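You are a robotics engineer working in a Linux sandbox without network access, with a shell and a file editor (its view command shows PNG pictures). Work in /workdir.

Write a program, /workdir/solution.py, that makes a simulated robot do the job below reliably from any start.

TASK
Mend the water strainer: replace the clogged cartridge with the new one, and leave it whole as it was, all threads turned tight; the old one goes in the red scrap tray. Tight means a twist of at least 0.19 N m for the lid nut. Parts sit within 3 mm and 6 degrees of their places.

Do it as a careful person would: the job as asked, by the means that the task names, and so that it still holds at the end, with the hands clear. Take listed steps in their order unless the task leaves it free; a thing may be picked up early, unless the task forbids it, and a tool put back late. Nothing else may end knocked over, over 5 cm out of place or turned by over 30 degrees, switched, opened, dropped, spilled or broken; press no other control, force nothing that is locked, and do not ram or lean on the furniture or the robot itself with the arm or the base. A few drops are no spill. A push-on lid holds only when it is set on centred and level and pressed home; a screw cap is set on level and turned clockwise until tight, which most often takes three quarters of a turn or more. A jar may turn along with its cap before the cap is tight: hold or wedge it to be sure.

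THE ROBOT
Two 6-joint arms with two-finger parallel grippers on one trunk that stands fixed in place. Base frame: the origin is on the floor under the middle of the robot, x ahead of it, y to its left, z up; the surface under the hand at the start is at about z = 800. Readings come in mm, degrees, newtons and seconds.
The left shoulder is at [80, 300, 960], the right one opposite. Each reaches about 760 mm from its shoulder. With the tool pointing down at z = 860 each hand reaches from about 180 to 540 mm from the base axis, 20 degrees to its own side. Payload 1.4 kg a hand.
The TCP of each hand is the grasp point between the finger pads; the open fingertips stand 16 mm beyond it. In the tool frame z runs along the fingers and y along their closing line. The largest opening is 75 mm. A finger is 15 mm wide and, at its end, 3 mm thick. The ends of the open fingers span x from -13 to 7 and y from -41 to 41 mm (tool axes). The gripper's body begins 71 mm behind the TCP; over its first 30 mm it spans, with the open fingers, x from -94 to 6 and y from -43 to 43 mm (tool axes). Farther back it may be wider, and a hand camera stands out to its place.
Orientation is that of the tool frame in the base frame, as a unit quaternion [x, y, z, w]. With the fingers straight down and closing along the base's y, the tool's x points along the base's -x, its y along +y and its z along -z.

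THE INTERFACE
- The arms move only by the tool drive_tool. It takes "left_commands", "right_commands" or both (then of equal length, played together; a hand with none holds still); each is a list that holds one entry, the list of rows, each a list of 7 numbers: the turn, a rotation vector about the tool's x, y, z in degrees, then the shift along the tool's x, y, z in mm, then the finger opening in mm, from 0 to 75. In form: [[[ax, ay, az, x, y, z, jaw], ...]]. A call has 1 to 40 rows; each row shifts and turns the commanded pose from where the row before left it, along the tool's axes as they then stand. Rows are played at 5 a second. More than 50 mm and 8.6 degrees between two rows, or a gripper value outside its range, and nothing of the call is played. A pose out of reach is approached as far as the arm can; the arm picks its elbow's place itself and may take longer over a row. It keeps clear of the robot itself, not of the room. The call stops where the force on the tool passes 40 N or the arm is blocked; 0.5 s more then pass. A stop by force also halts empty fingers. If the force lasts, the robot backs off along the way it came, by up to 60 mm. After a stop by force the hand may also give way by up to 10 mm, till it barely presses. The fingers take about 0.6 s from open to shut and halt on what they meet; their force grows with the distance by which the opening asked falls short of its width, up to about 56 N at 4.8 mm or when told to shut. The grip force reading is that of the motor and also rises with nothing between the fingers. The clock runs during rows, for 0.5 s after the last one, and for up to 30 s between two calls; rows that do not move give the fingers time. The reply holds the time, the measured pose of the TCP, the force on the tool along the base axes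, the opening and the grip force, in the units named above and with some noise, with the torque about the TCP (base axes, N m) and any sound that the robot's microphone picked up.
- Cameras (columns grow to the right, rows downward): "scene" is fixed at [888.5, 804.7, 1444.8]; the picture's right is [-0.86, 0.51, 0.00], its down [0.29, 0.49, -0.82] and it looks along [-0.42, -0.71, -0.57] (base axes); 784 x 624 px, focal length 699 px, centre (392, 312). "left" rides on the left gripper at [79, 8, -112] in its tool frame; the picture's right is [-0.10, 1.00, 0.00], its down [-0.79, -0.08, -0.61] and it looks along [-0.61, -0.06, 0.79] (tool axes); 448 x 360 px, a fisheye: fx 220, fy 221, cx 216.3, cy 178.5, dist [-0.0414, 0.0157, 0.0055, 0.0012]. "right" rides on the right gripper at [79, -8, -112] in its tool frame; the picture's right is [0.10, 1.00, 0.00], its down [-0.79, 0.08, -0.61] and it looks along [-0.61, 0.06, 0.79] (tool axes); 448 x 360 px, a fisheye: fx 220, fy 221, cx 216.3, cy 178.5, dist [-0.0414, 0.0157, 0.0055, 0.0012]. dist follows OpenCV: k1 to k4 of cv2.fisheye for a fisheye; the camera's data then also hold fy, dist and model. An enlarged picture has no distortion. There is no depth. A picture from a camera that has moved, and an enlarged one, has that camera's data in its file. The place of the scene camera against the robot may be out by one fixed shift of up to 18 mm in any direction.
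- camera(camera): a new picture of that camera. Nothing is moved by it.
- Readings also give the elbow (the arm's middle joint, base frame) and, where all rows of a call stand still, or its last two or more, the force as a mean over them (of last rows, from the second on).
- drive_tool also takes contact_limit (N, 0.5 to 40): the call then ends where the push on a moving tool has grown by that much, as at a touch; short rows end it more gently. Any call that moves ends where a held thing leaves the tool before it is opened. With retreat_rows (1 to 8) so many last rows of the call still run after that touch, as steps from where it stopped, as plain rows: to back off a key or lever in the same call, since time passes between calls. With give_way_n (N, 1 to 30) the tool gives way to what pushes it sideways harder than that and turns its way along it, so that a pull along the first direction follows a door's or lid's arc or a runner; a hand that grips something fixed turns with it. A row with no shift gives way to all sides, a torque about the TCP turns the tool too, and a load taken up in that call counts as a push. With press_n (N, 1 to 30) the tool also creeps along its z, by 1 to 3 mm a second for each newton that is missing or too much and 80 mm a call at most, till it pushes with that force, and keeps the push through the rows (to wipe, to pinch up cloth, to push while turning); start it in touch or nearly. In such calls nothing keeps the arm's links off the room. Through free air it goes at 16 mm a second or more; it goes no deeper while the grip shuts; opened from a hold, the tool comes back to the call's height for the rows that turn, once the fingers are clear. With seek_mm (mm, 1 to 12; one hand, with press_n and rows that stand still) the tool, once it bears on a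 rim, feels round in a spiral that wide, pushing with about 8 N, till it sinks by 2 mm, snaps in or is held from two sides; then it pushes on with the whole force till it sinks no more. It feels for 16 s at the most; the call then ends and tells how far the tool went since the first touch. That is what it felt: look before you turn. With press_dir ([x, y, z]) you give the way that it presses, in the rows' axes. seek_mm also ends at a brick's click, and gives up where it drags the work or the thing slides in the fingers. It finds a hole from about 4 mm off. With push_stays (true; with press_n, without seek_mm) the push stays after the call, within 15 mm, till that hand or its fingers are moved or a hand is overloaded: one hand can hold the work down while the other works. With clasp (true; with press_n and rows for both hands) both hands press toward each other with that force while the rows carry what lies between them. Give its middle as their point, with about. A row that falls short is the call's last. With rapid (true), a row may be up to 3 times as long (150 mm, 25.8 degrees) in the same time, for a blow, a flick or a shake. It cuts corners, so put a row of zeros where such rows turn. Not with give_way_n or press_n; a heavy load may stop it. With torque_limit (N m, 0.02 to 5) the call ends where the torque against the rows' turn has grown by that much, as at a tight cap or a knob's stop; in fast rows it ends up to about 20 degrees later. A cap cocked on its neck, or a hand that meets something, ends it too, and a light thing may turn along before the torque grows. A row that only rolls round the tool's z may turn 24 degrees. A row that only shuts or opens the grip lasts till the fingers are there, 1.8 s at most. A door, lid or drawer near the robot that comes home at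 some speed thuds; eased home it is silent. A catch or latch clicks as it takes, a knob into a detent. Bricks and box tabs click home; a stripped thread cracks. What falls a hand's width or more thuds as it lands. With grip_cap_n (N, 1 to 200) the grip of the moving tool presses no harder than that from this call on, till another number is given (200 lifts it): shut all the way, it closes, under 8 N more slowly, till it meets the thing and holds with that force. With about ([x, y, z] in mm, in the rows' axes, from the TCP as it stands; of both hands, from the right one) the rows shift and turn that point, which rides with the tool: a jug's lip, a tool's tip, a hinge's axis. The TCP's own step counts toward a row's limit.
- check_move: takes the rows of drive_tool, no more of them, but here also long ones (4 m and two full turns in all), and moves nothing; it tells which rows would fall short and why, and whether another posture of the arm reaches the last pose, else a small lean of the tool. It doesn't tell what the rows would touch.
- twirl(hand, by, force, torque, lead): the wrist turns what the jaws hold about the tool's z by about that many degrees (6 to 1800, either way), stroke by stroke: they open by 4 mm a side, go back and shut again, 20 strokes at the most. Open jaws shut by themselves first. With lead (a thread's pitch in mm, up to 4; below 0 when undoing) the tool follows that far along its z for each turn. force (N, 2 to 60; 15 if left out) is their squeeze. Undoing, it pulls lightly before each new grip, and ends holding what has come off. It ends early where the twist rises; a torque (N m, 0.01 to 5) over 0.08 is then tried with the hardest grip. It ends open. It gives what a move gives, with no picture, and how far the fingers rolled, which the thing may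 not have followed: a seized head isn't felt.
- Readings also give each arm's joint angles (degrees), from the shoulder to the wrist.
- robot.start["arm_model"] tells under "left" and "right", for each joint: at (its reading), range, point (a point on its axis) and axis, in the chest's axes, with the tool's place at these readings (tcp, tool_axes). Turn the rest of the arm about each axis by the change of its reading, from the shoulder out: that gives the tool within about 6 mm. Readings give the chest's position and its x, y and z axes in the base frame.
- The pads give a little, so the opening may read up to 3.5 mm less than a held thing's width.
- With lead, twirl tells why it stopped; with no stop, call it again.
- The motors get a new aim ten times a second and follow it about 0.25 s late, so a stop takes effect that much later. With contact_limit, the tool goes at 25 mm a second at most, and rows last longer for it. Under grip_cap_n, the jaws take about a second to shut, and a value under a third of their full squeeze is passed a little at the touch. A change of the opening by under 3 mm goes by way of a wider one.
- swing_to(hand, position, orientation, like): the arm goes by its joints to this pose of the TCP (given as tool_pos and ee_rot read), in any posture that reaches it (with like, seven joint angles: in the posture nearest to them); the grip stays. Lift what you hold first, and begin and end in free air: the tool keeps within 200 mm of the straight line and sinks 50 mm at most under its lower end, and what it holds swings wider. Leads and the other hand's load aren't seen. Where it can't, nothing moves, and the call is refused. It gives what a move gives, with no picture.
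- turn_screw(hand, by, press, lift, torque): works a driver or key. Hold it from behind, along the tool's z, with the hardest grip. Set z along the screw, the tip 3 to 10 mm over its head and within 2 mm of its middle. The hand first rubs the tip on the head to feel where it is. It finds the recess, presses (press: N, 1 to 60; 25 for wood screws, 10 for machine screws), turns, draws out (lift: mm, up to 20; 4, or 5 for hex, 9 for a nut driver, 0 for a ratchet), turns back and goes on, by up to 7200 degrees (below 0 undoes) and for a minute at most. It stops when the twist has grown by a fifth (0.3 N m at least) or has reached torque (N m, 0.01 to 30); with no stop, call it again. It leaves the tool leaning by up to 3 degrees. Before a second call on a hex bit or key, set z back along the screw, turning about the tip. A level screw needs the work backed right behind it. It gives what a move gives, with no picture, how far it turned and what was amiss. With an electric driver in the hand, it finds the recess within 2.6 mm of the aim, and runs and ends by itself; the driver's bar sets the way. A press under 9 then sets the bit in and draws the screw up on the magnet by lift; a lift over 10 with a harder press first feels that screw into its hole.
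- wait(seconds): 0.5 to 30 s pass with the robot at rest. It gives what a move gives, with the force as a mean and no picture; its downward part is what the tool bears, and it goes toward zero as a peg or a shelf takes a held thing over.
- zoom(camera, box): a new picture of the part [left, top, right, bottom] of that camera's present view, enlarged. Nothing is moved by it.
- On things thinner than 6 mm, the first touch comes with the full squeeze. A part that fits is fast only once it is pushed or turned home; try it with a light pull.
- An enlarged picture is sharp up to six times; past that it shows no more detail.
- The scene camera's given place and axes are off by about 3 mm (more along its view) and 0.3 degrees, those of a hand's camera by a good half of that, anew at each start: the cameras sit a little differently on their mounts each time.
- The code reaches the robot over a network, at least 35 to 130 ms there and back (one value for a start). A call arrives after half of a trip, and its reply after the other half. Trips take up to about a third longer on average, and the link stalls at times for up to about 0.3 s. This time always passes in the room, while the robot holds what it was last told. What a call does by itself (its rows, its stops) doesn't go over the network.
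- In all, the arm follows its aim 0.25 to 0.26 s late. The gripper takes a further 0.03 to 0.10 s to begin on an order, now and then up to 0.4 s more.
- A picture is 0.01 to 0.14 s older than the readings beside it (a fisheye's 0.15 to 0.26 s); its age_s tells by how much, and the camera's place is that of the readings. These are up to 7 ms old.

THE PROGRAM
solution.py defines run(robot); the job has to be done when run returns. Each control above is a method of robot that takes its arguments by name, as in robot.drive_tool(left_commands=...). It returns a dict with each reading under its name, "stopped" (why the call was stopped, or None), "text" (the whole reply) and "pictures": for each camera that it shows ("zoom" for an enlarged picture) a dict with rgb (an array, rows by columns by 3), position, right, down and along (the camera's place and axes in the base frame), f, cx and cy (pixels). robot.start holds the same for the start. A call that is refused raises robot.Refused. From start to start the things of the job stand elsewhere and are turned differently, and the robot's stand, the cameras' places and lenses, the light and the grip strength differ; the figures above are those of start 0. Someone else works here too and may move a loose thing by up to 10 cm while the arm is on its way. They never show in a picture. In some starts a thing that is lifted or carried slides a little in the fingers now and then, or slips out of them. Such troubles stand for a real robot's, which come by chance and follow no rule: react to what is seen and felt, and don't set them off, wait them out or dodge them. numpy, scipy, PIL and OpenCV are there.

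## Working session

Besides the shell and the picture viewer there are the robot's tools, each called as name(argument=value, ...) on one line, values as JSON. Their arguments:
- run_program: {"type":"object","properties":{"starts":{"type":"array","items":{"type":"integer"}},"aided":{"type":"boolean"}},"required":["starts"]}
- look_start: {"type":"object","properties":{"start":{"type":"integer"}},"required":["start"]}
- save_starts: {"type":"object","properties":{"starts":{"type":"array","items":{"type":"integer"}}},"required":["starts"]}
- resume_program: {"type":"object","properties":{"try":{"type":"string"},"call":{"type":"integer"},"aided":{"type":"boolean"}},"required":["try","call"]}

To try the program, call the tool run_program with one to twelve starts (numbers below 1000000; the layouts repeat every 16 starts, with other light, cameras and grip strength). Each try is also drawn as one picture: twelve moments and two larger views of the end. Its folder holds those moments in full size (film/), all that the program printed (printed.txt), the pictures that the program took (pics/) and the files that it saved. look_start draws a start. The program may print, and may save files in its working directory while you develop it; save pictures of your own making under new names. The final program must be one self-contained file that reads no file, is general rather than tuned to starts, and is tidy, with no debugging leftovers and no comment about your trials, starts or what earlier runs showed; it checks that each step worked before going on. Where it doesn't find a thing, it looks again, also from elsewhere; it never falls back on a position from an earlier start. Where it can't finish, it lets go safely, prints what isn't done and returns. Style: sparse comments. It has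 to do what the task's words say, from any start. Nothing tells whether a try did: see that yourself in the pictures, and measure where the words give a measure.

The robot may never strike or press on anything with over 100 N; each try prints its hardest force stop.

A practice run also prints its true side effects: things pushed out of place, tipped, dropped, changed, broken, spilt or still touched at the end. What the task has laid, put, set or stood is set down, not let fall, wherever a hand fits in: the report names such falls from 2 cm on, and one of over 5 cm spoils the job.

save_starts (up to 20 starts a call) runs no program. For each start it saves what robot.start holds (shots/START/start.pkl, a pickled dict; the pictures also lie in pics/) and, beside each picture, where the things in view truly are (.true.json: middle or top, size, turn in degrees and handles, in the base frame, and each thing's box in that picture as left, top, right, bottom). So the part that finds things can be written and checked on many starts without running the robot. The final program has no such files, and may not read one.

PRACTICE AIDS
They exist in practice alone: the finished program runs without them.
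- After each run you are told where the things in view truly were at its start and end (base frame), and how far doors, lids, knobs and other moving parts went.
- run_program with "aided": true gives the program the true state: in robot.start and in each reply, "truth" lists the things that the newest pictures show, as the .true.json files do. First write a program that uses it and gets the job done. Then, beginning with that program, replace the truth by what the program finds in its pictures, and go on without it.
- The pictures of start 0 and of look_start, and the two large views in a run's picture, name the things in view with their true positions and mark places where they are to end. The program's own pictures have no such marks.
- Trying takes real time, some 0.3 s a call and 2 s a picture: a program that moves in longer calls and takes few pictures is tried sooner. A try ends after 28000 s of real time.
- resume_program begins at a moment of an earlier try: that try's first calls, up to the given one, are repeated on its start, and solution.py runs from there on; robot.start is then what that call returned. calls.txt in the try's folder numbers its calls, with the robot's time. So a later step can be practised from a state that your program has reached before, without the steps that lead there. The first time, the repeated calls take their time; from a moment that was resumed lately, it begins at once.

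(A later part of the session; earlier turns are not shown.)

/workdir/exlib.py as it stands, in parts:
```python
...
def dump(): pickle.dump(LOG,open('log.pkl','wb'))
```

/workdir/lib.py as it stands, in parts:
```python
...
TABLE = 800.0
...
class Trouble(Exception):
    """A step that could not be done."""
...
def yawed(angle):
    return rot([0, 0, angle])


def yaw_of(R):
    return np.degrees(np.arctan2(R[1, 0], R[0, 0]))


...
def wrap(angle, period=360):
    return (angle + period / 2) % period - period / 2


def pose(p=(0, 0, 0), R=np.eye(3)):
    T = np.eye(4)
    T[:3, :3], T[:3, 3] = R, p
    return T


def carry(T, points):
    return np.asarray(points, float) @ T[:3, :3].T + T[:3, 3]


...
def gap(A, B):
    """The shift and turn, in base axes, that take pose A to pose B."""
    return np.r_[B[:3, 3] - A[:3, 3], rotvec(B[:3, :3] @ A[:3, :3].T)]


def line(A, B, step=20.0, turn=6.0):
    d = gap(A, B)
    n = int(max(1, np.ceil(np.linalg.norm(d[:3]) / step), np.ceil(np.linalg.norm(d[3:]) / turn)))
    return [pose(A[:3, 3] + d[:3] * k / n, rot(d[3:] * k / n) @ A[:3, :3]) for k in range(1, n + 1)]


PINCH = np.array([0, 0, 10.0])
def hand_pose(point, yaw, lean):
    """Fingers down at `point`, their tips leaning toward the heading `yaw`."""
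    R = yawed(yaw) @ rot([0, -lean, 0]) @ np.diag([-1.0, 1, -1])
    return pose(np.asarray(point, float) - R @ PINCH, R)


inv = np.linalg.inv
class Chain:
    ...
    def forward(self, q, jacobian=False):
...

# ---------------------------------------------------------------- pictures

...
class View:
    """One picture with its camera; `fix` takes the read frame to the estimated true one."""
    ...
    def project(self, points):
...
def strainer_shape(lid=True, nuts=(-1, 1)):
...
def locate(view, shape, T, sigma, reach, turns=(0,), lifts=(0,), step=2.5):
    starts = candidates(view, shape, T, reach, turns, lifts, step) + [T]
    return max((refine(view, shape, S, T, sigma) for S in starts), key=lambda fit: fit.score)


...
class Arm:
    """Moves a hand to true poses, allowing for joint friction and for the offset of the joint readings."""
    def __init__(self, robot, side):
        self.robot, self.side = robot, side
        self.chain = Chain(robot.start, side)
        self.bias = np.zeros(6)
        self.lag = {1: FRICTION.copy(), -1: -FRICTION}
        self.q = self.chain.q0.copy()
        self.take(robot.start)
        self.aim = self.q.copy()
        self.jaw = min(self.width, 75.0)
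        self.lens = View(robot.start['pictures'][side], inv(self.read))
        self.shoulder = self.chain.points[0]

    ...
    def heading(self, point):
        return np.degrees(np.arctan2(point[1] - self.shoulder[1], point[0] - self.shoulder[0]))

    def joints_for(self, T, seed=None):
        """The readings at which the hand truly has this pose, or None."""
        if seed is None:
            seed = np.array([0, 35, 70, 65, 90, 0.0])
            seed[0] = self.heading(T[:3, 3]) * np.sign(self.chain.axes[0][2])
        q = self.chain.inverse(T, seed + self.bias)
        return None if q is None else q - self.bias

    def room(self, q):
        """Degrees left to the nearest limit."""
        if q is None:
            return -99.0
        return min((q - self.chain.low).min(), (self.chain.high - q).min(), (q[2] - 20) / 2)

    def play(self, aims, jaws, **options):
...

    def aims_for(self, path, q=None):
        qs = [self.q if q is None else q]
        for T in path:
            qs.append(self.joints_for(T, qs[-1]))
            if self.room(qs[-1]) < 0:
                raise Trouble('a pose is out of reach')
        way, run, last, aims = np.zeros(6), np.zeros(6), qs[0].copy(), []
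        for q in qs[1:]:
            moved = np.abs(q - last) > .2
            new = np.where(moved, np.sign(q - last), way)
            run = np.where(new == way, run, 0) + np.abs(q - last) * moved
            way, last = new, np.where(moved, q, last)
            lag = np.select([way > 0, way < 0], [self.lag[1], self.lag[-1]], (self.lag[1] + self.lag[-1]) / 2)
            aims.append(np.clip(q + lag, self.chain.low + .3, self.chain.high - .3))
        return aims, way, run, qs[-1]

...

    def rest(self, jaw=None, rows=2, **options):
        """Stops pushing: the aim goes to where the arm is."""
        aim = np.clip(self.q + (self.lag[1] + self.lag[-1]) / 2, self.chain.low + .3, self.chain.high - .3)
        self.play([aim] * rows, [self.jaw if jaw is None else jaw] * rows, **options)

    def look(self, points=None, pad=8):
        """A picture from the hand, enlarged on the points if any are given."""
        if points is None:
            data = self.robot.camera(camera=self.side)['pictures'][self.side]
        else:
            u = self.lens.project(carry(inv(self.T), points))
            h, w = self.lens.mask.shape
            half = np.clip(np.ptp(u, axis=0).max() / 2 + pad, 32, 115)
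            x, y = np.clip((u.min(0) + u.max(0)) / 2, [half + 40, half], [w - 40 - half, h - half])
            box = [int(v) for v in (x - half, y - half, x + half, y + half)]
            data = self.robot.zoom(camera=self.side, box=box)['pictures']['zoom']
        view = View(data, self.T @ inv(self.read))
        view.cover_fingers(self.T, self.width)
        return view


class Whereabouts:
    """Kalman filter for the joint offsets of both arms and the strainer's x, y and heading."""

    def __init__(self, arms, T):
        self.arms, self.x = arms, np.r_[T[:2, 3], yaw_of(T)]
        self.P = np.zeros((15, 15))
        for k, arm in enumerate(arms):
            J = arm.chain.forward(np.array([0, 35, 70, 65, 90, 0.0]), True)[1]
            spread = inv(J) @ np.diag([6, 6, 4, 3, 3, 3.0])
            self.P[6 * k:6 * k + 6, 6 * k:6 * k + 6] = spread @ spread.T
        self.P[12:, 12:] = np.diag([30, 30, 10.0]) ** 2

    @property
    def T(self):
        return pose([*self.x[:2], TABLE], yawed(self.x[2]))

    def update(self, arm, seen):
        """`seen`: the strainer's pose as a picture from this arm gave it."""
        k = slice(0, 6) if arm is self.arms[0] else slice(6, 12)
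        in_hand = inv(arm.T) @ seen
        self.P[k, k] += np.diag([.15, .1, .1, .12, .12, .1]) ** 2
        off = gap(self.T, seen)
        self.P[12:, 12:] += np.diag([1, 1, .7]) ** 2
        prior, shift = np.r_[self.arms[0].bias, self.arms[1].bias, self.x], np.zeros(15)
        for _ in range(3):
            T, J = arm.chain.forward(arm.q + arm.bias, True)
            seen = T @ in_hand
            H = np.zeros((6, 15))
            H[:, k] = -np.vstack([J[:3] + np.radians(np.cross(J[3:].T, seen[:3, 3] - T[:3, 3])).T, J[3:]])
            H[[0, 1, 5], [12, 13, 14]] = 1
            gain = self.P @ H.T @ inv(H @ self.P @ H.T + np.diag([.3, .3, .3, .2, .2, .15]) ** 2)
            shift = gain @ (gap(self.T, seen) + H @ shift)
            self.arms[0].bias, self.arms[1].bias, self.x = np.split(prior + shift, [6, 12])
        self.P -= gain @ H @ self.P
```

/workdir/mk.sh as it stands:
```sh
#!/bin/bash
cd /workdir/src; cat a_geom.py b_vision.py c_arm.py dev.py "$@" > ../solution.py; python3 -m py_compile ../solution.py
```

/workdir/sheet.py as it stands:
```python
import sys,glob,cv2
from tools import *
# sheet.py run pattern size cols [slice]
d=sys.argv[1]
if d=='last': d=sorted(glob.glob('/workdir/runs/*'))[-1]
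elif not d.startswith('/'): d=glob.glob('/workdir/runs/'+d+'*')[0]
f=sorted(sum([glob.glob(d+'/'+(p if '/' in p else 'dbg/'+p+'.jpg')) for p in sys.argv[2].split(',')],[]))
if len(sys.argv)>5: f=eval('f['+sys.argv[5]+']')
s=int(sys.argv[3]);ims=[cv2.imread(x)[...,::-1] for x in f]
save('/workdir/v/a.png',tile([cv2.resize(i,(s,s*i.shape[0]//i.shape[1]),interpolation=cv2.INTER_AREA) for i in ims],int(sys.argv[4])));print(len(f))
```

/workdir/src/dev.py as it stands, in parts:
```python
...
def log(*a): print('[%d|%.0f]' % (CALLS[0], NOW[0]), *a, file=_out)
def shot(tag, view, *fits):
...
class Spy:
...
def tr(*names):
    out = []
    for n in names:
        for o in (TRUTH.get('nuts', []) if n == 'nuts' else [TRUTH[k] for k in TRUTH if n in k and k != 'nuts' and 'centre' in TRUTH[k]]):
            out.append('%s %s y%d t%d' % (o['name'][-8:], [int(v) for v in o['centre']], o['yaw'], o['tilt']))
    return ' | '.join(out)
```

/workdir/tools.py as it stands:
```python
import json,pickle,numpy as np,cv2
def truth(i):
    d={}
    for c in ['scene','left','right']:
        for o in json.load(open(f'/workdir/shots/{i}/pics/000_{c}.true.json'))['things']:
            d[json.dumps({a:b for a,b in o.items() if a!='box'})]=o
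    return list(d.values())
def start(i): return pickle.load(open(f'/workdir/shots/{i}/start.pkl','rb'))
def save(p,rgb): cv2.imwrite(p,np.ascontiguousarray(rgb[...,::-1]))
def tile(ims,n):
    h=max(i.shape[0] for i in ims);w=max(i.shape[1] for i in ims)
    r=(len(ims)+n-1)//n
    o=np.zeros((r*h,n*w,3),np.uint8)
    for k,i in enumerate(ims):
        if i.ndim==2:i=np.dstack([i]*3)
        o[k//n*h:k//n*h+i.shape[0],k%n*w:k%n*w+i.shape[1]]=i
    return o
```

```bash
cd /workdir && python3 - <<'E'
s=open('src/c_arm.py').read()
a=s.index("    def aims_for(")
b=s.index("    def rest(")
s=s[:a]+'''    def route(self, path):
        qs = [self.q]
        for T in path:
            qs.append(self.joints_for(T, qs[-1]))
            if self.room(qs[-1]) < 0:
                raise Trouble('a pose is out of reach')
        return qs[1:]

    def drive(self, qs, jaw=None, still=3, learn=True, **options):
        """Runs through these joint readings, each aim leading by the friction of its joint."""
        way, run, last, aims = np.zeros(6), np.zeros(6), self.q.copy(), []
        for q in qs:
            moved = np.abs(q - last) > .2
            new = np.where(moved, np.sign(q - last), way)
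            run = np.where(new == way, run, 0) + np.abs(q - last) * moved
            way, last = new, np.where(moved, q, last)
            lag = np.select([way > 0, way < 0], [self.lag[1], self.lag[-1]], (self.lag[1] + self.lag[-1]) / 2)
            aims.append(np.clip(q + lag, self.chain.low + .3, self.chain.high - .3))
        aims += aims[-1:] * still
        self.play(aims, [self.jaw if jaw is None else jaw] * len(aims), **options)
        if learn and still > 1:
            for s in (1, -1):
                k = (way == s) & (run > 1.2)
                self.lag[s][k] += .4 * np.clip(self.aim - self.q - self.lag[s], -1, 1)[k]

    def move(self, *poses, step=20.0, **options):
        path = [self.T]
        for T in poses:
            path += line(path[-1], T, step)
        self.drive(self.route(path[1:]), **options)

    def swivel(self, path, **options):
        """Follows poses that share one pinch point, with the shoulder and elbow left where they are."""
        qs = self.route(path)
        for q in qs:
            T, J = self.chain.forward(q + self.bias, True)
            out = yawed(self.heading(T[:3, 3]))[:, 0] @ J[:3]
            q[3] -= out[1:3] @ (self.q - q)[1:3] / out[3]
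            q[1:3] = self.q[1:3]
        self.drive(qs, **options)

'''+s[b:]
s=s.replace("        self.bias = np.zeros(6)\n","        self.bias, self.mount = np.zeros(6), np.zeros(3)\n")
s=s.replace("view = View(data, self.T @ inv(self.read))","view = View(data, self.T @ pose(self.mount) @ inv(self.read))")
s=s[:s.index("class Whereabouts")]+'''class Whereabouts:
    """Kalman filter for each arm's joint offsets and camera mount, and the strainer's x, y and heading."""

    def __init__(self, arms, T):
        self.arms, self.x = arms, np.r_[T[:2, 3], yaw_of(T)]
        self.P = np.diag([0] * 6 + [1.2] * 3 + [0] * 6 + [1.2] * 3 + [20, 20, 10.0]) ** 2
        for k, arm in enumerate(arms):
            J = arm.chain.forward(np.array([0, 35, 70, 65, 90, 0.0]), True)[1]
            spread = inv(J) @ np.diag([6, 6, 4, 3, 3, 3.0])
            self.P[9 * k:9 * k + 6, 9 * k:9 * k + 6] = spread @ spread.T

    @property
    def T(self):
        return pose([*self.x[:2], TABLE], yawed(self.x[2]))

    def loosen(self, mm):
        self.P[18:, 18:] += np.diag([mm, mm, .7 * mm]) ** 2

    def update(self, arm, seen):
        """`seen`: the strainer's pose as a picture from this arm gave it."""
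        k = 9 * self.arms.index(arm)
        in_hand = inv(arm.T @ pose(arm.mount)) @ seen
        self.P[k:k + 6, k:k + 6] += np.diag([.12, .08, .08, .12, .12, .12]) ** 2
        prior, shift = np.r_[np.concatenate([np.r_[a.bias, a.mount] for a in self.arms]), self.x], np.zeros(21)
        for step in range(4):
            T, J = arm.chain.forward(arm.q + arm.bias, True)
            seen = T @ pose(arm.mount) @ in_hand
            H = np.zeros((6, 21))
            H[:, k:k + 6] = -np.vstack([J[:3] + np.radians(np.cross(J[3:].T, seen[:3, 3] - T[:3, 3])).T, J[3:]])
            H[:3, k + 6:k + 9] = -T[:3, :3]
            H[[0, 1, 5], [18, 19, 20]] = 1
            weight = inv(H @ self.P @ H.T + np.diag([.3, .3, .3, .25, .25, .15]) ** 2)
            off = gap(self.T, seen) + H @ shift
            if step == 0 and off @ weight @ off > 30:
                self.loosen(np.abs(off[[0, 1, 5]]).max() * 2)
                continue
            gain = self.P @ H.T @ weight
            shift = gain @ off
            first, second = self.arms
            first.bias, first.mount, second.bias, second.mount, self.x = np.split(prior + shift, [6, 9, 15, 18])
        self.P -= gain @ H @ self.P
'''
open('src/c_arm.py','w').write(s)
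E
cat > src/x3.py <<'E'

def box_points(T, hx, hy, z0, z1): return carry(T, [[x, y, z] for x in (-hx, hx) for y in (-hy, hy) for z in (z0, z1)])
class X:
    def __init__(s, robot, park=True):
        s.robot = robot = Spy(robot)
        b = TRUTH['strainer body']
        s.arms = [Arm(robot, 'right'), Arm(robot, 'left')]; s.A = s.arms[0]
        if park: s.arms[1].move(hand_pose([250, 300, 1005], 0, 0), step=40, still=0)
        s.W = Whereabouts(s.arms, pose(b['centre'], yawed(b['yaw'])))
        s.LOG = []; s.nuts = [-1, 1]; s.lid = True; s.b = b
    def sight(s, reach=6, **k):
        A, W = s.A, s.W
        v = A.look(box_points(W.T, 72, 28, 0, 66))
        f = locate(v, strainer_shape(s.lid, s.nuts), W.T, (15, 15, 15, 5, 5, 5), reach, **k)
        s.LOG.append((A.q.copy(), A.aim.copy(), inv(A.T @ pose(A.mount)) @ f.T, f.score, f.seen, CALLS[0])); pickle.dump((s.LOG, A.chain.__dict__, s.b), open('log.pkl', 'wb'))
        g = gap(W.T, f.T); shot('s', v, f)
        if f.score > .5: W.update(A, f.T)
        log('sight', '%.2f' % f.score, g, A.mount, W.x)
    def c(s, e, z): return carry(s.W.T, [56 * e, 0, z])
    def err(s, e): return carry(inv(s.W.T), carry(s.A.T, PINCH)) - [56 * e, 0, 0]
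    def arc(s, e, a, b, z, per=8):
        n = int(abs(b - a) / per) + 1; h = s.A.heading(s.c(e, 0))
        return [hand_pose(s.c(e, z), h + a + (b - a) * k / n, 10) for k in range(1, n + 1)]
    def nut(s, e): return min(TRUTH['nuts'], key=lambda o: np.hypot(*(o['centre'][:2] - s.c(e, 0)[:2])))
    def snap(s, tag, p, r=25): shot(tag, s.A.look(box_points(pose(p), r, r, -r, r)))
    def undo(s, e, spot):
        A, W = s.A, s.W; h = A.heading(s.c(e, 0)); a = 0
        A.move(hand_pose(s.c(e, 100), h, 10), jaw=60); s.sight(30, turns=(-4, 0, 4), lifts=(-10, 0, 10))
        A.move(hand_pose(s.c(e, 88), h, 10)); s.sight()
        for d in (90, 0, -90):
            A.swivel(s.arc(e, a, d, 88, 16), rapid=True, still=4); s.sight(); a = d
        z = 62
        A.move(hand_pose(s.c(e, z), h - 90, 10), jaw=40, step=8); s.sight(); log('down', s.err(e))
        for k in range(11):
            t0 = time.time()
            A.rest(0, 1); w = A.width
            A.swivel(s.arc(e, -90, 90, z), learn=False, still=1)
            log('turned', w, s.err(e), A.force, A.torque * 100, A.aim - A.q, s.nut(e)['centre'], s.nut(e)['yaw'], tr('body'))
            if k >= 8: break
            A.rest(40, 1); W.loosen(.3)
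            A.swivel(s.arc(e, 90, -90, z, 16), rapid=True, still=4); s.sight()
            log('back', s.err(e), A.aim - A.q, '%.0f' % (time.time() - t0))
        s.nuts.remove(e); s.snap('held', carry(A.T, PINCH))
        A.move(hand_pose(s.c(e, 90), h + 90, 10), step=6); log('lift', s.err(e), A.force, s.nut(e), tr('body'))
        A.swivel(s.arc(e, 90, 0, 90)); s.sight(); s.snap('held', s.c(e, 75))
        A.move(hand_pose([*spot, 890], A.heading(spot), 10))
        A.move(hand_pose([*spot, 807], A.heading(spot), 10), step=10); log('set', carry(A.T, PINCH), A.force, tr('nuts'))
        s.snap('set', [*spot, 808]); A.rest(44, 2)
        A.move(hand_pose([*spot, 840], A.heading(spot), 10)); s.snap('parked', [*spot, 808]); log(tr('nuts'))
        A.move(hand_pose([*spot, 900], A.heading(spot), 10), still=0)
    def tight(s, e):
        A, W = s.A, s.W; h = A.heading(s.c(e, 0)); a = 0
        A.move(hand_pose(s.c(e, 100), h, 10), jaw=60); s.sight(30, turns=(-4, 0, 4), lifts=(-10, 0, 10))
        A.move(hand_pose(s.c(e, 88), h, 10)); s.sight()
        for d in (90, 0, -90, -45, 0, 45, 90, 45, 0):
            A.swivel(s.arc(e, a, d, 88, 16), rapid=True, still=4); s.sight(); a = d
        z = 61
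        A.move(hand_pose(s.c(e, z), h, 10), jaw=40, step=8); s.sight(); log('down', s.err(e))
        A.rest(0, 2); a = 0
        for b in [*range(2, 22, 2), 50, 45, *range(40, -50, -4)]:
            A.swivel(s.arc(e, a, b, z), learn=False, still=3); a = b
            log('t', b, '%.1f' % wrap(yaw_of(A.T) - 180 - h), s.err(e), A.force, A.torque * 100, A.aim - A.q, s.nut(e)['yaw'], tr('body'), A.reply['text'].count('sound'))
        log(A.reply['text'])
        A.rest(40, 2)
def run(robot):
    s = X(robot); A = s.A
    if s.b['centre'][0] == 361: return s.tight(1)
    spots = {378: [(290, -200), (330, -230), (270, -100)], 436: [(330, -140), (370, -170), (300, -40)]}[s.b['centre'][0]]
    s.undo(1, spots[0]); s.undo(-1, spots[1])
    W = s.W; h = W.x[2] + 90
    A.move(hand_pose(s.c(0, 100), h, 10), jaw=62); s.sight()
    A.move(hand_pose(s.c(0, 60), h, 10), step=8); s.sight()
    A.rest(0, 2); s.sight(); log('lid', A.width, A.force)
    s.lid = False
    for z in (85, 110):
        A.move(hand_pose(s.c(0, z), h, 10), step=6); s.snap('lid', s.c(0, 60), 70); log('lid', A.force, tr('r lid', 'body'))
    spot = spots[2]
    A.move(hand_pose([*spot, 910], h, 10)); A.move(hand_pose([*spot, 815], h, 10), step=10); log('set', carry(A.T, PINCH), A.force, tr('r lid'))
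    A.rest(62, 2); A.move(hand_pose([*spot, 860], h, 10)); s.snap('lid', [*spot, 810], 70); s.snap('hole', np.r_[spot, 808] + W.T[:3, 0] * 56, 15)
    A.move(hand_pose([*spot, 910], h, 10), hand_pose(s.c(0, 100), h, 10)); s.sight(); s.snap('old', s.c(0, 45), 25); s.snap('stud', s.c(1, 52), 15)
    log({k: v for k, v in TRUTH.items() if 'clog' in k})
E
./mk.sh x3.py; cat src/a_geom.py src/b_vision.py src/c_arm.py > lib.py; python3 - <<'E'
from lib import *
from tools import *
# table's near edge from a start picture
for i in (0,1,5):
    s=start(i); v=View(s['pictures']['scene'])
    g=np.mgrid[100:700:2,-600:600:2].transpose(1,2,0); P=np.dstack([g,np.full(g.shape[:2],800)])
    u=v.project(P).astype(np.float32); im=cv2.remap(v.rgb,u[...,0],u[...,1],cv2.INTER_LINEAR)[::-1,::-1].copy()
    for x in range(100,700,100): cv2.line(im,(0,(700-x)//2),(600,(700-x)//2),(255,255,0),1);cv2.putText(im,str(x),(0,(700-x)//2),0,.4,(255,255,0))
    for y in range(-600,600,200): cv2.line(im,((600-y)//2,0),((600-y)//2,300),(255,255,0),1)
    globals().setdefault('ims',[]).append(im)
save('v/a.png',tile(ims,3))
E
```

```text
(no output)
```

View /workdir/v/a.png

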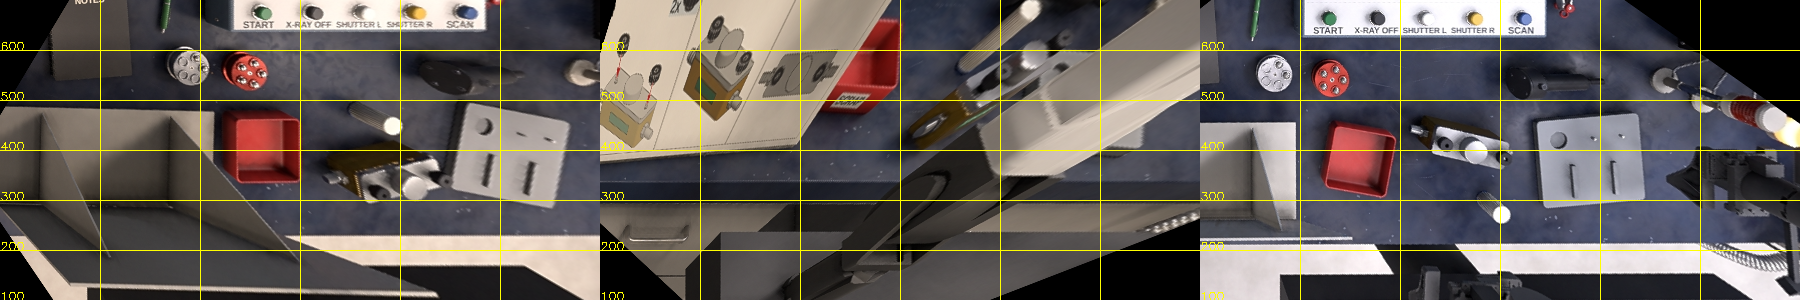

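```bash
cd /workdir && sed -i 's/{378: \[(290, -200), (330, -230), (270, -100)\]/{378: [(265, -200), (325, -220), (280, -70)]/' src/x3.py && ./mk.sh x3.py
```

```text
(no output)
```

run_program(starts=[0,9], aided=true)

```text
start 0: the program ran to its end; ended at 305 s after 153 calls; force stops 0; side effects: none; picture: runs/011_start0/film.png
truly, at the start (base frame, mm): strainer body middle [378.0, -104.0, 830.0], turned -77.0 degrees; new cartridge middle [478.0, -89.0, 825.0], turned 152.0 degrees; strainer lid middle [378.0, -104.0, 854.0], turned -77.0 degrees; lid nut middle [365.0, -50.0, 858.0], turned -77.0 degrees; lid nut middle [391.0, -159.0, 858.0], turned -77.0 degrees; red scrap tray top [418.0, 113.0, 804.0], turned -89.0 degrees; strainer leaflet middle [383.0, 401.0, 933.0], turned -92.0 degrees; spares board middle [395.0, -372.0, 810.0], turned -101.0 degrees; scrap tray middle [418.0, 113.0, 815.0], turned -89.0 degrees; tool head middle [555.0, -304.0, 825.0], turned 147.0 degrees; green sample pin middle [570.0, 229.0, 831.0], turned -90.0 degrees; yellow sample pin middle [548.0, 157.0, 831.0], turned -90.0 degrees; silver sample puck middle [570.0, 250.0, 812.0], turned -90.0 degrees; white sample pin middle [540.0, 133.0, 831.0], turned -90.0 degrees; yellow sample pin middle [590.0, 243.0, 831.0], turned -90.0 degrees; green sample pin middle [572.0, 157.0, 831.0], turned -90.0 degrees
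truly, at the end (base frame, mm): strainer body middle [378.0, -104.0, 830.0], turned -77.0 degrees; new cartridge middle [478.0, -89.0, 825.0], turned 152.0 degrees; strainer lid middle [276.0, -73.0, 812.0], turned -76.0 degrees; lid nut middle [326.0, -224.0, 808.0], turned -16.0 degrees; lid nut middle [259.0, -204.0, 808.0], turned 11.0 degrees; clogged cartridge middle [378.0, -104.0, 833.0], turned -77.0 degrees; red scrap tray top [418.0, 113.0, 804.0], turned -89.0 degrees; strainer leaflet middle [383.0, 401.0, 933.0], turned -92.0 degrees; scrap tray middle [418.0, 113.0, 815.0], turned -89.0 degrees; tool head middle [555.0, -304.0, 825.0], turned 147.0 degrees; spares board middle [395.0, -372.0, 810.0], turned -101.0 degrees; white sample pin middle [540.0, 133.0, 831.0], turned -90.0 degrees; red sample pin middle [560.0, 119.0, 831.0], turned -90.0 degrees; right shutter button middle [688.0, -110.0, 863.0], slid to -0.0 (shut 0.0, open 3.0); red sample puck middle [560.0, 140.0, 812.0], turned -90.0 degrees; yellow sample pin middle [548.0, 157.0, 831.0], turned -90.0 degrees
truly, parts that move: scan button slides from 0 (shut) to 3 (open) mm: -0 at the start, -0 to -0 on the way, -0 at the end; right shutter button slides from 0 (shut) to 3 (open) mm: -0 at the start, -0 to -0 on the way, -0 at the end; left shutter button slides from 0 (shut) to 3 (open) mm: -0 at the start, -0 to -0 on the way, -0 at the end; table top drawer slides from 0 (shut) to 340 (open) mm: 0 at the start, 0 to 0 on the way, 0 at the end

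start 9: the program ran to its end; ended at 92 s after 62 calls; force stops 0; side effects: none; picture: runs/011_start9/film.png
truly, at the start (base frame, mm): strainer body middle [361.0, 25.0, 830.0], turned -29.0 degrees; new cartridge middle [479.0, -139.0, 825.0], turned 15.0 degrees; strainer lid middle [361.0, 25.0, 854.0], turned -29.0 degrees; lid nut middle [312.0, 52.0, 858.0], turned -29.0 degrees; lid nut middle [410.0, -2.0, 858.0], turned -29.0 degrees; red scrap tray top [411.0, 198.0, 804.0], turned -88.0 degrees; spares board middle [328.0, -168.0, 810.0], turned -90.0 degrees; scrap tray middle [411.0, 198.0, 815.0], turned -88.0 degrees; white sample pin middle [540.0, 233.0, 831.0], turned -90.0 degrees; yellow sample pin middle [548.0, 257.0, 831.0], turned -90.0 degrees; red sample pin middle [560.0, 219.0, 831.0], turned -90.0 degrees; strainer leaflet middle [358.0, 495.0, 933.0], turned -88.0 degrees; red sample puck middle [560.0, 240.0, 812.0], turned -90.0 degrees; green sample pin middle [572.0, 257.0, 831.0], turned -90.0 degrees; blue sample pin middle [580.0, 233.0, 831.0], turned -90.0 degrees; tool head middle [555.0, -204.0, 825.0], turned 147.0 degrees
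truly, at the end (base frame, mm): strainer body middle [361.0, 25.0, 830.0], turned -29.0 degrees; new cartridge middle [479.0, -139.0, 825.0], turned 15.0 degrees; strainer lid middle [361.0, 25.0, 854.0], turned -29.0 degrees; lid nut middle [312.0, 53.0, 858.0], turned -29.0 degrees; lid nut middle [410.0, -2.0, 858.0], turned -64.0 degrees; red scrap tray top [411.0, 198.0, 804.0], turned -88.0 degrees; spares board middle [328.0, -168.0, 810.0], turned -90.0 degrees; scrap tray middle [411.0, 198.0, 815.0], turned -88.0 degrees; tool head middle [555.0, -204.0, 825.0], turned 147.0 degrees; strainer leaflet middle [358.0, 495.0, 933.0], turned -88.0 degrees; red sample pin middle [560.0, 219.0, 831.0], turned -90.0 degrees; white sample pin middle [540.0, 233.0, 831.0], turned -90.0 degrees; right shutter button middle [688.0, -10.0, 863.0], slid to -0.0 (shut 0.0, open 3.0); left shutter button middle [688.0, 80.0, 863.0], slid to -0.0 (shut 0.0, open 3.0); red sample puck middle [560.0, 240.0, 812.0], turned -90.0 degrees; blue sample pin middle [580.0, 233.0, 831.0], turned -90.0 degrees
truly, parts that move: right shutter button slides from 0 (shut) to 3 (open) mm: -0 at the start, -0 to -0 on the way, -0 at the end; left shutter button slides from 0 (shut) to 3 (open) mm: -0 at the start, -0 to -0 on the way, -0 at the end; scan button slides from 0 (shut) to 3 (open) mm: -0 at the start, -0 to -0 on the way, -0 at the end
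```

```bash
cd /workdir; cut -c1-200 runs/011_start9/out.txt | sed 's/ner body//; s/  */ /g'
```

```text
[3|5] sight 0.84 [-0. 7.4 0.5 2.6 -0.4 0.2] [-0. -0. -0.2] [358.4 26. -28.8]
[5|8] sight 0.82 [ 2.6 -0.5 1.2 0.5 0.1 -0.3] [-0. -0.1 -0.1] [356.6 22.5 -28.5]
[7|11] sight 0.85 [-5.4 1. -1.3 -1.1 0.8 0.4] [ 1.9 2. -0.5] [352.9 20.2 -26.4]
[9|14] sight 0.85 [ 3.5 -1.3 0.8 0.4 -0.6 -0.5] [ 2.7 2.4 -0.7] [352.5 19.7 -26.3]
[11|18] sight 0.86 [-0.7 -0.5 -0.3 -2. 0.7 -0.1] [ 2.6 1.3 -0.6] [353.4 21.8 -27.8]
[13|21] sight 0.86 [-2.8 2.8 0.7 -0.4 -0.2 0.3] [ 2.7 1. -0.6] [352.4 21.8 -27.6]
[15|24] sight 0.85 [ 0.5 0.4 0.4 1.2 -0.2 0.3] [ 2.5 1.1 -0.6] [352.8 21.5 -27.5]
[17|26] sight 0.85 [ 0.6 -0.6 -0.4 0.4 0.1 0.1] [ 2.3 0.9 -0.6] [353.3 21.7 -27.6]
[19|29] sight 0.84 [-0.7 -0.4 -0.7 -0.4 0.8 0.1] [ 2.3 1.4 -0.6] [353.4 21.7 -27.2]
[21|32] sight 0.86 [ 3.9 -1.9 0.1 0.3 -0.4 -0.5] [ 2.4 1.4 -0.6] [353.4 21.9 -27.4]
[23|35] sight 0.84 [-0.5 0.5 0.3 0.6 -0.3 -0.1] [ 2.3 1.5 -0.6] [353.2 21.7 -27.2]
[25|38] sight 0.85 [-1.2 1.5 -0.8 0.6 -0.3 0.1] [ 2.2 1.5 -0.5] [353.1 21.5 -27.2]
[25|38] down [-0.2 -1.2 60.8]
[27|41] t 2 2.0 [-1.4 -0.4 61.4] [1.1 2.2 1.1] [-29. -10. -8.] [-0. -0.1 -0.1 -1. -0.6 -1. ] -27.0 [361, 25, 830] y-29 t0 0
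[28|42] t 4 4.2 [-1.2 -0.6 61.3] [-1.2 0.6 0.1] [-15. -9. -7.] [ 0. -0.1 -0.1 -0.3 -0.5 -0.7] -25.0 [361, 25, 830] y-29 t0 0
[29|44] t 6 5.9 [-1.3 -0.4 61.3] [-0.9 0.1 0.2] [ 2. 5. -6.] [-0. -0.1 -0.2 -0.3 0.1 -1. ] -23.0 [361, 25, 830] y-29 t0 0
[30|45] t 8 8.1 [-1.8 -0.2 61.3] [-1.1 -0.5 -0.5] [-2. -1. -5.] [-0. -0. -0.2 -0.2 -0.4 -0.8] -21.0 [361, 25, 830] y-29 t0 0
[31|47] t 10 9.9 [-1.1 -0.5 61.3] [-1.2 -0.1 -0.7] [ 1. 2. -1.] [ 0. -0. -0.2 -0.2 0.1 -0.9] -19.0 [361, 25, 830] y-29 t0 0
[32|48] t 12 11.9 [-1.3 -0.4 61.3] [-1.1 -0.4 -0.3] [ 6. -2. -2.] [ 0. -0. -0.3 -0.1 0.2 -0.9] -17.0 [361, 25, 830] y-29 t0 0
[33|50] t 14 13.9 [-1. -0.3 61.3] [-1.2 0. -0.2] [-1. 2. -9.] [ 0.1 -0.2 0.1 -0.4 0.2 -1. ] -15.0 [361, 25, 830] y-29 t0 0
[34|51] t 16 16.0 [-1.3 -0.2 61.3] [-1. -0.1 -0.5] [-2. -1. -8.] [ 0.1 -0. -0.3 -0.1 0.3 -0.8] -13.0 [361, 25, 830] y-29 t0 0
[35|52] t 18 17.8 [-1.3 -0.1 61.4] [-1.2 -0.2 0. ] [ 0. 5. -7.] [ 0.1 -0.2 0. -0.3 0.3 -1. ] -11.0 [361, 25, 830] y-29 t0 0
[36|54] t 20 19.7 [-1.2 -0. 61.4] [-1.1 -0.2 -0.1] [-4. -6. -4.] [ 0.1 -0.1 -0.2 -0.1 0.3 -1.2] -9.0 [361, 25, 830] y-29 t0 0
[37|56] t 50 49.9 [-1. 0.5 61.4] [-0.1 -1. 0.6] [ 6. 23. -8.] [ 0.7 0.1 -0.2 0.7 0.4 -0.8] 21.0 [361, 25, 830] y-29 t0 0
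[38|57] t 45 45.4 [ 0.1 0. 61.6] [ 0.1 -0.6 -2.2] [11. 17. 4.] [ 0.3 -0.1 -0.1 -0.8 1.2 0.8] 16.0 [361, 25, 830] y-29 t0 0
[39|59] t 40 40.2 [-0.3 -0.1 61.5] [-0.8 -1.3 -2.7] [ 7. 12. 5.] [ 0.1 -0.1 -0.1 -0.8 0.9 0.5] 11.0 [361, 25, 830] y-29 t0 0
[40|60] t 36 36.4 [-0.1 -0.2 61.5] [-0. -0.5 -2. ] [11. 13. 5.] [ 0.1 -0. -0.3 -0.6 0.7 0.6] 7.0 [361, 25, 830] y-29 t0 0
[41|62] t 32 32.4 [-0.1 -0.2 61.4] [ 0.5 -0.9 -2.3] [ 8. 19. 7.] [ 0.1 -0.1 -0.1 -0.8 0.7 0.6] 3.0 [361, 25, 830] y-29 t0 0
[42|63] t 28 28.5 [ 0.3 -0.5 61.4] [ 0.3 -0.9 -2.2] [10. 15. 6.] [ 0. -0.1 -0.1 -0.9 0.4 0.6] -1.0 [361, 25, 830] y-29 t0 0
[43|65] t 24 24.7 [ 0.3 -0.6 61.4] [-0.2 -1.4 -1.8] [10. 17. 7.] [-0. 0.1 -0.4 -0.6 0.3 0.8] -4.0 [361, 25, 830] y-29 t0 0
[44|66] t 20 20.9 [ 0.6 -0.8 61.3] [-0.1 -1. -2.1] [ 6. 7. 10.] [ 0. -0.2 0.1 -1.1 0.4 1.1] -8.0 [361, 25, 830] y-29 t0 0
[45|68] t 16 16.6 [ 0.7 -0.9 61.3] [-0.5 -0.8 -2. ] [4. 6. 5.] [-0. 0. -0.3 -0.7 0.1 0.7] -12.0 [361, 25, 830] y-29 t0 0
[46|69] t 12 12.9 [ 0.2 -0.9 61.3] [-0.2 -1.1 -1.4] [3. 9. 3.] [-0.1 -0.2 -0. -1. 0.2 0.9] -16.0 [361, 25, 830] y-29 t0 0
[47|71] t 8 9.0 [ 0.6 -1.1 61.2] [-1.4 -0.7 -1.6] [-2. -4. 8.] [-0.5 -0.1 -0.2 -0.9 0.1 1. ] -20.0 [361, 25, 830] y-29 t0 0
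[48|72] t 4 4.8 [ 0.6 -1.2 61.2] [-1.7 -0.3 -1.1] [-15. -16. 10.] [-0.5 -0.1 -0.2 -0.9 0. 0.8] -24.0 [361, 25, 830] y-29 t0 0
[49|74] t 0 1.0 [ 0.1 -0.8 61.3] [0.6 1.1 0.1] [-13. -7. 11.] [-0.6 -0.1 -0.1 -0.9 -0.5 1. ] -28.0 [361, 25, 830] y-29 t0 0
[50|75] t -4 -2.6 [-0.1 -0.9 61.2] [-1.9 -1.1 -0.9] [ -6. -12. 12.] [-0.6 -0.3 0.1 -0.5 -0.5 1.3] -32.0 [361, 25, 830] y-29 t0 0
[51|76] t -8 -6.4 [ 0.1 -1.1 61.2] [-3. -1.5 -1.6] [ 0. -10. 13.] [-0.6 0. -0.3 -0.1 -0.1 1.5] -35.0 [361, 25, 830] y-29 t0 0
[52|78] t -12 -10.0 [-0.4 -1. 61.2] [-2.7 -1.2 -1.1] [-30. -23. 18.] [-0.7 -0.2 -0. -0.4 -0.4 1.9] -39.0 [361, 25, 830] y-29 t0 0
[53|79] t -16 -13.9 [-0.3 -1. 61.1] [-2.5 -1. -0.8] [-22. -22. 28.] [-0.7 -0.1 -0.2 -0.2 0. 1.9] -43.0 [361, 25, 830] y-29 t0 0
[54|81] t -20 -17.5 [-0.3 -1. 60.9] [-2.6 -1.4 -0.4] [-30. -14. 35.] [-0.7 -0.1 -0.1 -0.3 -0.6 2.3] -46.0 [361, 25, 830] y-29 t0 0
[55|82] t -24 -20.6 [-0.3 -1. 60.9] [-2.4 -1.2 -0.6] [-27. -13. 37.] [-0.8 -0.1 -0.2 -0.1 -0.5 3.1] -49.0 [361, 25, 830] y-29 t0 0
[56|84] t -28 -24.3 [-0.5 -1. 60.9] [-0.6 0. 0.4] [-12. -12. 46.] [-0.8 -0.1 -0.1 0.5 -0.5 3.4] -53.0 [361, 25, 830] y-29 t0 0
[57|85] t -32 -28.0 [-0.6 -1. 60.9] [-0.7 -0.3 0.2] [-13. -11. 56.] [-0.8 -0. -0.2 0.7 -0.4 3.7] -56.0 [361, 25, 830] y-29 t0 0
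[58|86] t -36 -31.8 [-0.4 -1.1 60.9] [-1.1 -0.3 0.4] [ -8. -11. 61.] [-0.9 -0.1 -0.2 0.7 0. 3.8] -60.0 [361, 25, 830] y-29 t0 0
[59|88] t -40 -35.6 [-0.6 -0.7 61.4] [-1. -0.7 -0.2] [ -7. -11. 66.] [-0.8 0. -0.2 0.8 -0.5 4. ] -62.0 [361, 25, 830] y-29 t0 0
[60|90] t -44 -39.6 [-0.1 -0.5 61. ] [-0.4 -0.3 -0. ] [-12. -11. 60.] [-0.8 -0.2 0.1 0.7 -0.6 4. ] -63.0 [361, 25, 830] y-29 t0 0
[61|91] t -48 -44.5 [ 0.3 -0.2 61.1] [0.2 0.5 1.4] [-17. -10. 52.] [-0.6 0.1 -0.4 1.2 -0.2 3.4] -64.0 [361, 25, 830] y-29 t0 0
[61|91] t: 90.9
left_tool_pos: [247.7, 300.5, 1012.7]
left_ee_rot: [0.0, 1.0, -0.002, 0.003]
left_ft_force: [0.6, -0.6, 1.1]
left_mean force: [0.75, -0.47, 0.31]
left_ft_torque: [0.07, 0.03, 0.04]
left_grip_width: 74.9
left_grasp_force: 0.0
left_joint angles: [-0.3, -8.6, 0.0, 105.1, 83.3, 89.8, -0.3]
left_elbow: [39.3, 296.8, 1222.4]
right_tool_pos: [407.8, -0.4, 870.7]
right_ee_rot: [0.055, 0.994, 0.016, 0.093]
right_ft_force: [1.4, 0.6, 0.1]
right_mean force: [0.25, 0.49, 1.44]
right_ft_torque: [-0.17, -0.1, 0.52]
right_grip_width: 23.5
right_grasp_force: 54.3
right_joint angles: [39.0, 43.5, 0.0, 68.6, 58.8, 95.9, 44.8]
right_elbow: [217.6, -174.1, 1150.7]
right joints allow a turn about the tool's z of: [70.0, -170.0]
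chest position: [-0.3, 0.0, 959.9]
chest axes: [[1.0, 0.0, 0.0], [0.0, 1.0, 0.0], [0.0, 0.0, 1.0]]
```

```bash
cd /workdir && grep -v sight runs/011_start0/out.txt | cut -c1-230 | sed 's/ner body//; s/  */ /g'; python3 sheet.py 011_start0 '*held,*set,*parked,*lid,*hole,*old,*stud' 448 4
```

```text
[13|19] down [ 0.7 -0.2 61.9]
[15|26] turned 23.6 [ 0.1 0.3 62.8] [3.9 0.3 2.3] [-3. 47. -4.] [ 0.5 -0. 0.1 0.6 -0.2 -1.7] [391.0, -159.0, 859.0] 102.0 [378, -104, 831] y-77 t0
[18|31] back [-1.7 -1.8 62.3] [-0.4 0.1 -0.3 0.5 0.6 0.8] 34
[20|38] turned 23.5 [ 0.8 0.5 63.1] [ 0.8 -1.9 1.9] [-1. 43. -7.] [ 0.5 -0.1 0.1 0.5 -0.5 -1.7] [391.0, -159.0, 859.0] -80.0 [378, -104, 831] y-77 t0
[23|43] back [-0. -0.6 63. ] [-0.5 0.1 -0.3 0.5 0.3 0.4] 38
[25|50] turned 23.8 [-0.6 0.2 63.6] [ 3.2 -0.6 1. ] [-6. 46. -5.] [ 0.4 -0. 0. 0.6 -0.3 -1.7] [391.0, -159.0, 860.0] 100.0 [378, -104, 831] y-77 t0
[28|55] back [-0.6 0.9 63.2] [-0.4 0. -0.3 0.9 0.5 0.6] 43
[30|62] turned 23.3 [-0.6 0. 64. ] [ 1.5 -0.4 1.2] [-14. 43. -11.] [ 0.4 -0. 0. 0.6 -0.2 -1.4] [391.0, -159.0, 860.0] -80.0 [378, -104, 831] y-77 t0
[33|67] back [-0.6 -2.3 63.4] [-0.4 -0.1 -0.1 0.2 0.7 0.7] 39
[35|74] turned 23.6 [-0.3 -0.1 63.8] [2. 0.2 2. ] [-8. 46. -6.] [ 0.5 0. -0. 0.4 -0.1 -1.7] [391.0, -159.0, 861.0] 99.0 [378, -104, 831] y-77 t0
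[38|79] back [-1. 1.9 63.4] [-0.5 -0.1 -0.1 0.8 0.6 0.6] 37
[40|86] turned 23.5 [-0.9 -0.2 64.3] [ 2.6 -0.2 1.3] [-11. 41. -4.] [ 0.2 0. -0. 0.6 -0.4 -1.8] [391.0, -159.0, 861.0] -81.0 [378, -104, 831] y-77 t0
[43|91] back [-1.3 0.1 63.3] [-0.6 -0.1 -0.1 0.6 0.6 0.6] 28
[45|98] turned 23.5 [-0.3 -0. 63.7] [ 3. -0.4 0.6] [ 4. 27. -9.] [ 0.3 -0. -0.1 0.7 -0.5 -1.9] [391.0, -159.0, 861.0] 98.0 [378, -104, 830] y-77 t0
[48|103] back [-1.3 0.2 63.3] [-0.6 0. -0.3 0.8 0.7 0.3] 31
[50|111] turned 23.3 [-0.3 -0.2 63.6] [ 0.5 -2. 1.7] [ 17. -11. -9.] [ 0.2 -0.1 0. 0.6 -0.7 -1.7] [391.0, -159.0, 862.0] -82.0 [378, -104, 830] y-77 t0
[53|116] back [-1.6 -1.1 63.9] [-0.9 -0. -0.2 0.6 0.6 0.2] 34
[55|123] turned 23.4 [ 0.3 0.1 64.6] [ 1.9 -0.2 0.6] [-2. -3. -8.] [-0.1 -0.1 -0. 0.7 -1.5 -1.9] [391.0, -158.0, 862.0] 97.0 [378, -104, 830] y-77 t0
[57|126] lift [ 0.3 -1.9 87.2] [-0.5 0.1 -2.7] {'name': 'lid nut', 'centre': [388.0, -156.0, 885.0], 'size': [25.0, 25.0, 16.0], 'yaw': 98.0, 'tilt': 2, 'foot_top_z': [876.0, 893.0]} [378, -104, 830] y-77 t0
[62|136] set [ 259.4 -201.5 812.1] [-1.2 0.3 11.3] lid nut [365, -50, 858] y-77 t0 | lid nut [259, -204, 808] y11 t2
[66|138] lid nut [365, -50, 858] y-77 t0 | lid nut [259, -204, 808] y11 t0
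[79|157] down [-0.4 1.6 63.4]
[81|164] turned 23.3 [-0.4 0.7 63.9] [ 0.6 -1.1 -0.1] [-13. 35. -5.] [ 0.1 0. 0.3 0.8 0.2 -1.9] [365.0, -50.0, 858.0] 102.0 [378, -104, 831] y-77 t0
[84|169] back [-0.2 -1.4 63.7] [-0.8 -0.1 0.2 0.3 0.5 0.2] 45
[86|177] turned 23.1 [-0.1 0.7 64.2] [1.6 0.1 1.2] [-13. 27. -8.] [ 0.2 0.3 -0.1 0.9 0.2 -1.5] [365.0, -50.0, 859.0] -79.0 [378, -104, 830] y-77 t0
[89|182] back [-0.3 0.6 63.8] [-0.7 0.2 -0.1 0.8 0.8 0.2] 50
[91|189] turned 23.3 [-1. 0.4 64.3] [-0.5 -0.4 1.8] [ -7. 18. -10.] [ 0.1 0.1 0.3 0.6 0.3 -1.6] [365.0, -50.0, 859.0] 100.0 [378, -104, 830] y-77 t0
[94|194] back [ 1.1 -2. 64.4] [-0.6 0.2 -0.2 0.4 0.8 0.3] 46
[96|201] turned 23.4 [-0.8 0.7 65. ] [2.1 1.6 2.2] [-4. 24. -7.] [ 0.1 0.1 0.2 0.7 0.2 -1.7] [365.0, -50.0, 860.0] -81.0 [378, -104, 830] y-77 t0
[99|206] back [ 1.2 -0.9 64.6] [-0.7 0.2 -0.2 0.5 0.5 0.3] 45
[101|214] turned 23.5 [-1.2 0.6 65.2] [1.1 1.4 3.4] [ 7. -3. -6.] [ 0. 0.1 0.3 0.5 0.2 -1.5] [365.0, -50.0, 860.0] 98.0 [378, -104, 830] y-77 t0
[104|218] back [ 0.5 1.6 64.9] [-0.6 0.1 -0. 0.6 0.4 0.3] 38
[106|226] turned 23.5 [-1.9 1. 65.4] [0.6 0.8 1.7] [-4. 17. -5.] [-0. 0.2 0. 1. 0.3 -1.2] [365.0, -50.0, 861.0] -82.0 [378, -104, 830] y-77 t0
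[109|231] back [ 1.6 -1.1 65.1] [-0.5 0.1 -0. 0.5 0.6 0.5] 37
[111|238] turned 23.2 [-1.5 0.3 65.5] [ 0.2 -0.5 1.6] [ 3. 13. -7.] [-0. 0.1 0.1 0.7 0.3 -1.7] [365.0, -50.0, 861.0] 96.0 [378, -104, 830] y-77 t0
[114|244] back [ 1.4 -0.1 65.4] [-0.4 0.1 -0. 0.5 0.5 0.6] 33
[116|251] turned 23.5 [-1.6 0.5 66. ] [0.5 0.9 1.9] [ 2. 19. -8.] [ 0. 0.1 0.1 0.7 0.3 -1.6] [365.0, -50.0, 862.0] -84.0 [378, -104, 830] y-77 t0
[119|256] back [ 0.7 0.1 65.6] [-0.4 0.3 -0.2 0.8 0.6 0.8] 35
[121|263] turned 23.2 [-1.2 0.3 65.6] [-0.3 0.4 1.6] [-1. -2. -7.] [ 0.1 0.2 -0.1 0.9 0.3 -1.1] [366.0, -49.0, 862.0] 95.0 [378, -104, 830] y-77 t0
[123|266] lift [ 2.3 -1. 83.8] [ 0.1 -0.4 -2.7] {'name': 'lid nut', 'centre': [364.0, -53.0, 880.0], 'size': [25.0, 25.0, 16.0], 'yaw': 95.0, 'tilt': 2, 'foot_top_z': [871.0, 888.0]} [378, -104, 830] y-77 t0
[128|276] set [ 320.4 -222.5 809.5] [-0.8 -0.9 8.1] lid nut [326, -223, 808] y-16 t2 | lid nut [259, -204, 808] y11 t0
[132|278] lid nut [326, -224, 808] y-16 t0 | lid nut [259, -204, 808] y11 t0
[139|287] lid 43.8 [-0.3 0.2 0.9]
[141|290] lid [ 0.3 0.7 -7.4] iner lid [378, -105, 865] y-77 t1 | [378, -104, 830] y-77 t0
[143|292] lid [ 0. -0.2 -7.2] iner lid [374, -107, 895] y-77 t2 | [378, -104, 830] y-77 t0
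[145|298] set [274.3 -73.4 815.3] [-0.4 -0.5 5.4] iner lid [276, -73, 812] y-76 t0
[153|304] {'clogged cartridge': {'name': 'clogged cartridge', 'centre': [378.0, -104.0, 833.0], 'size': [32.0, 32.0, 50.0], 'yaw': -77.0, 'tilt': 0, 'foot_top_z': [808.0, 858.0]}}
14
```

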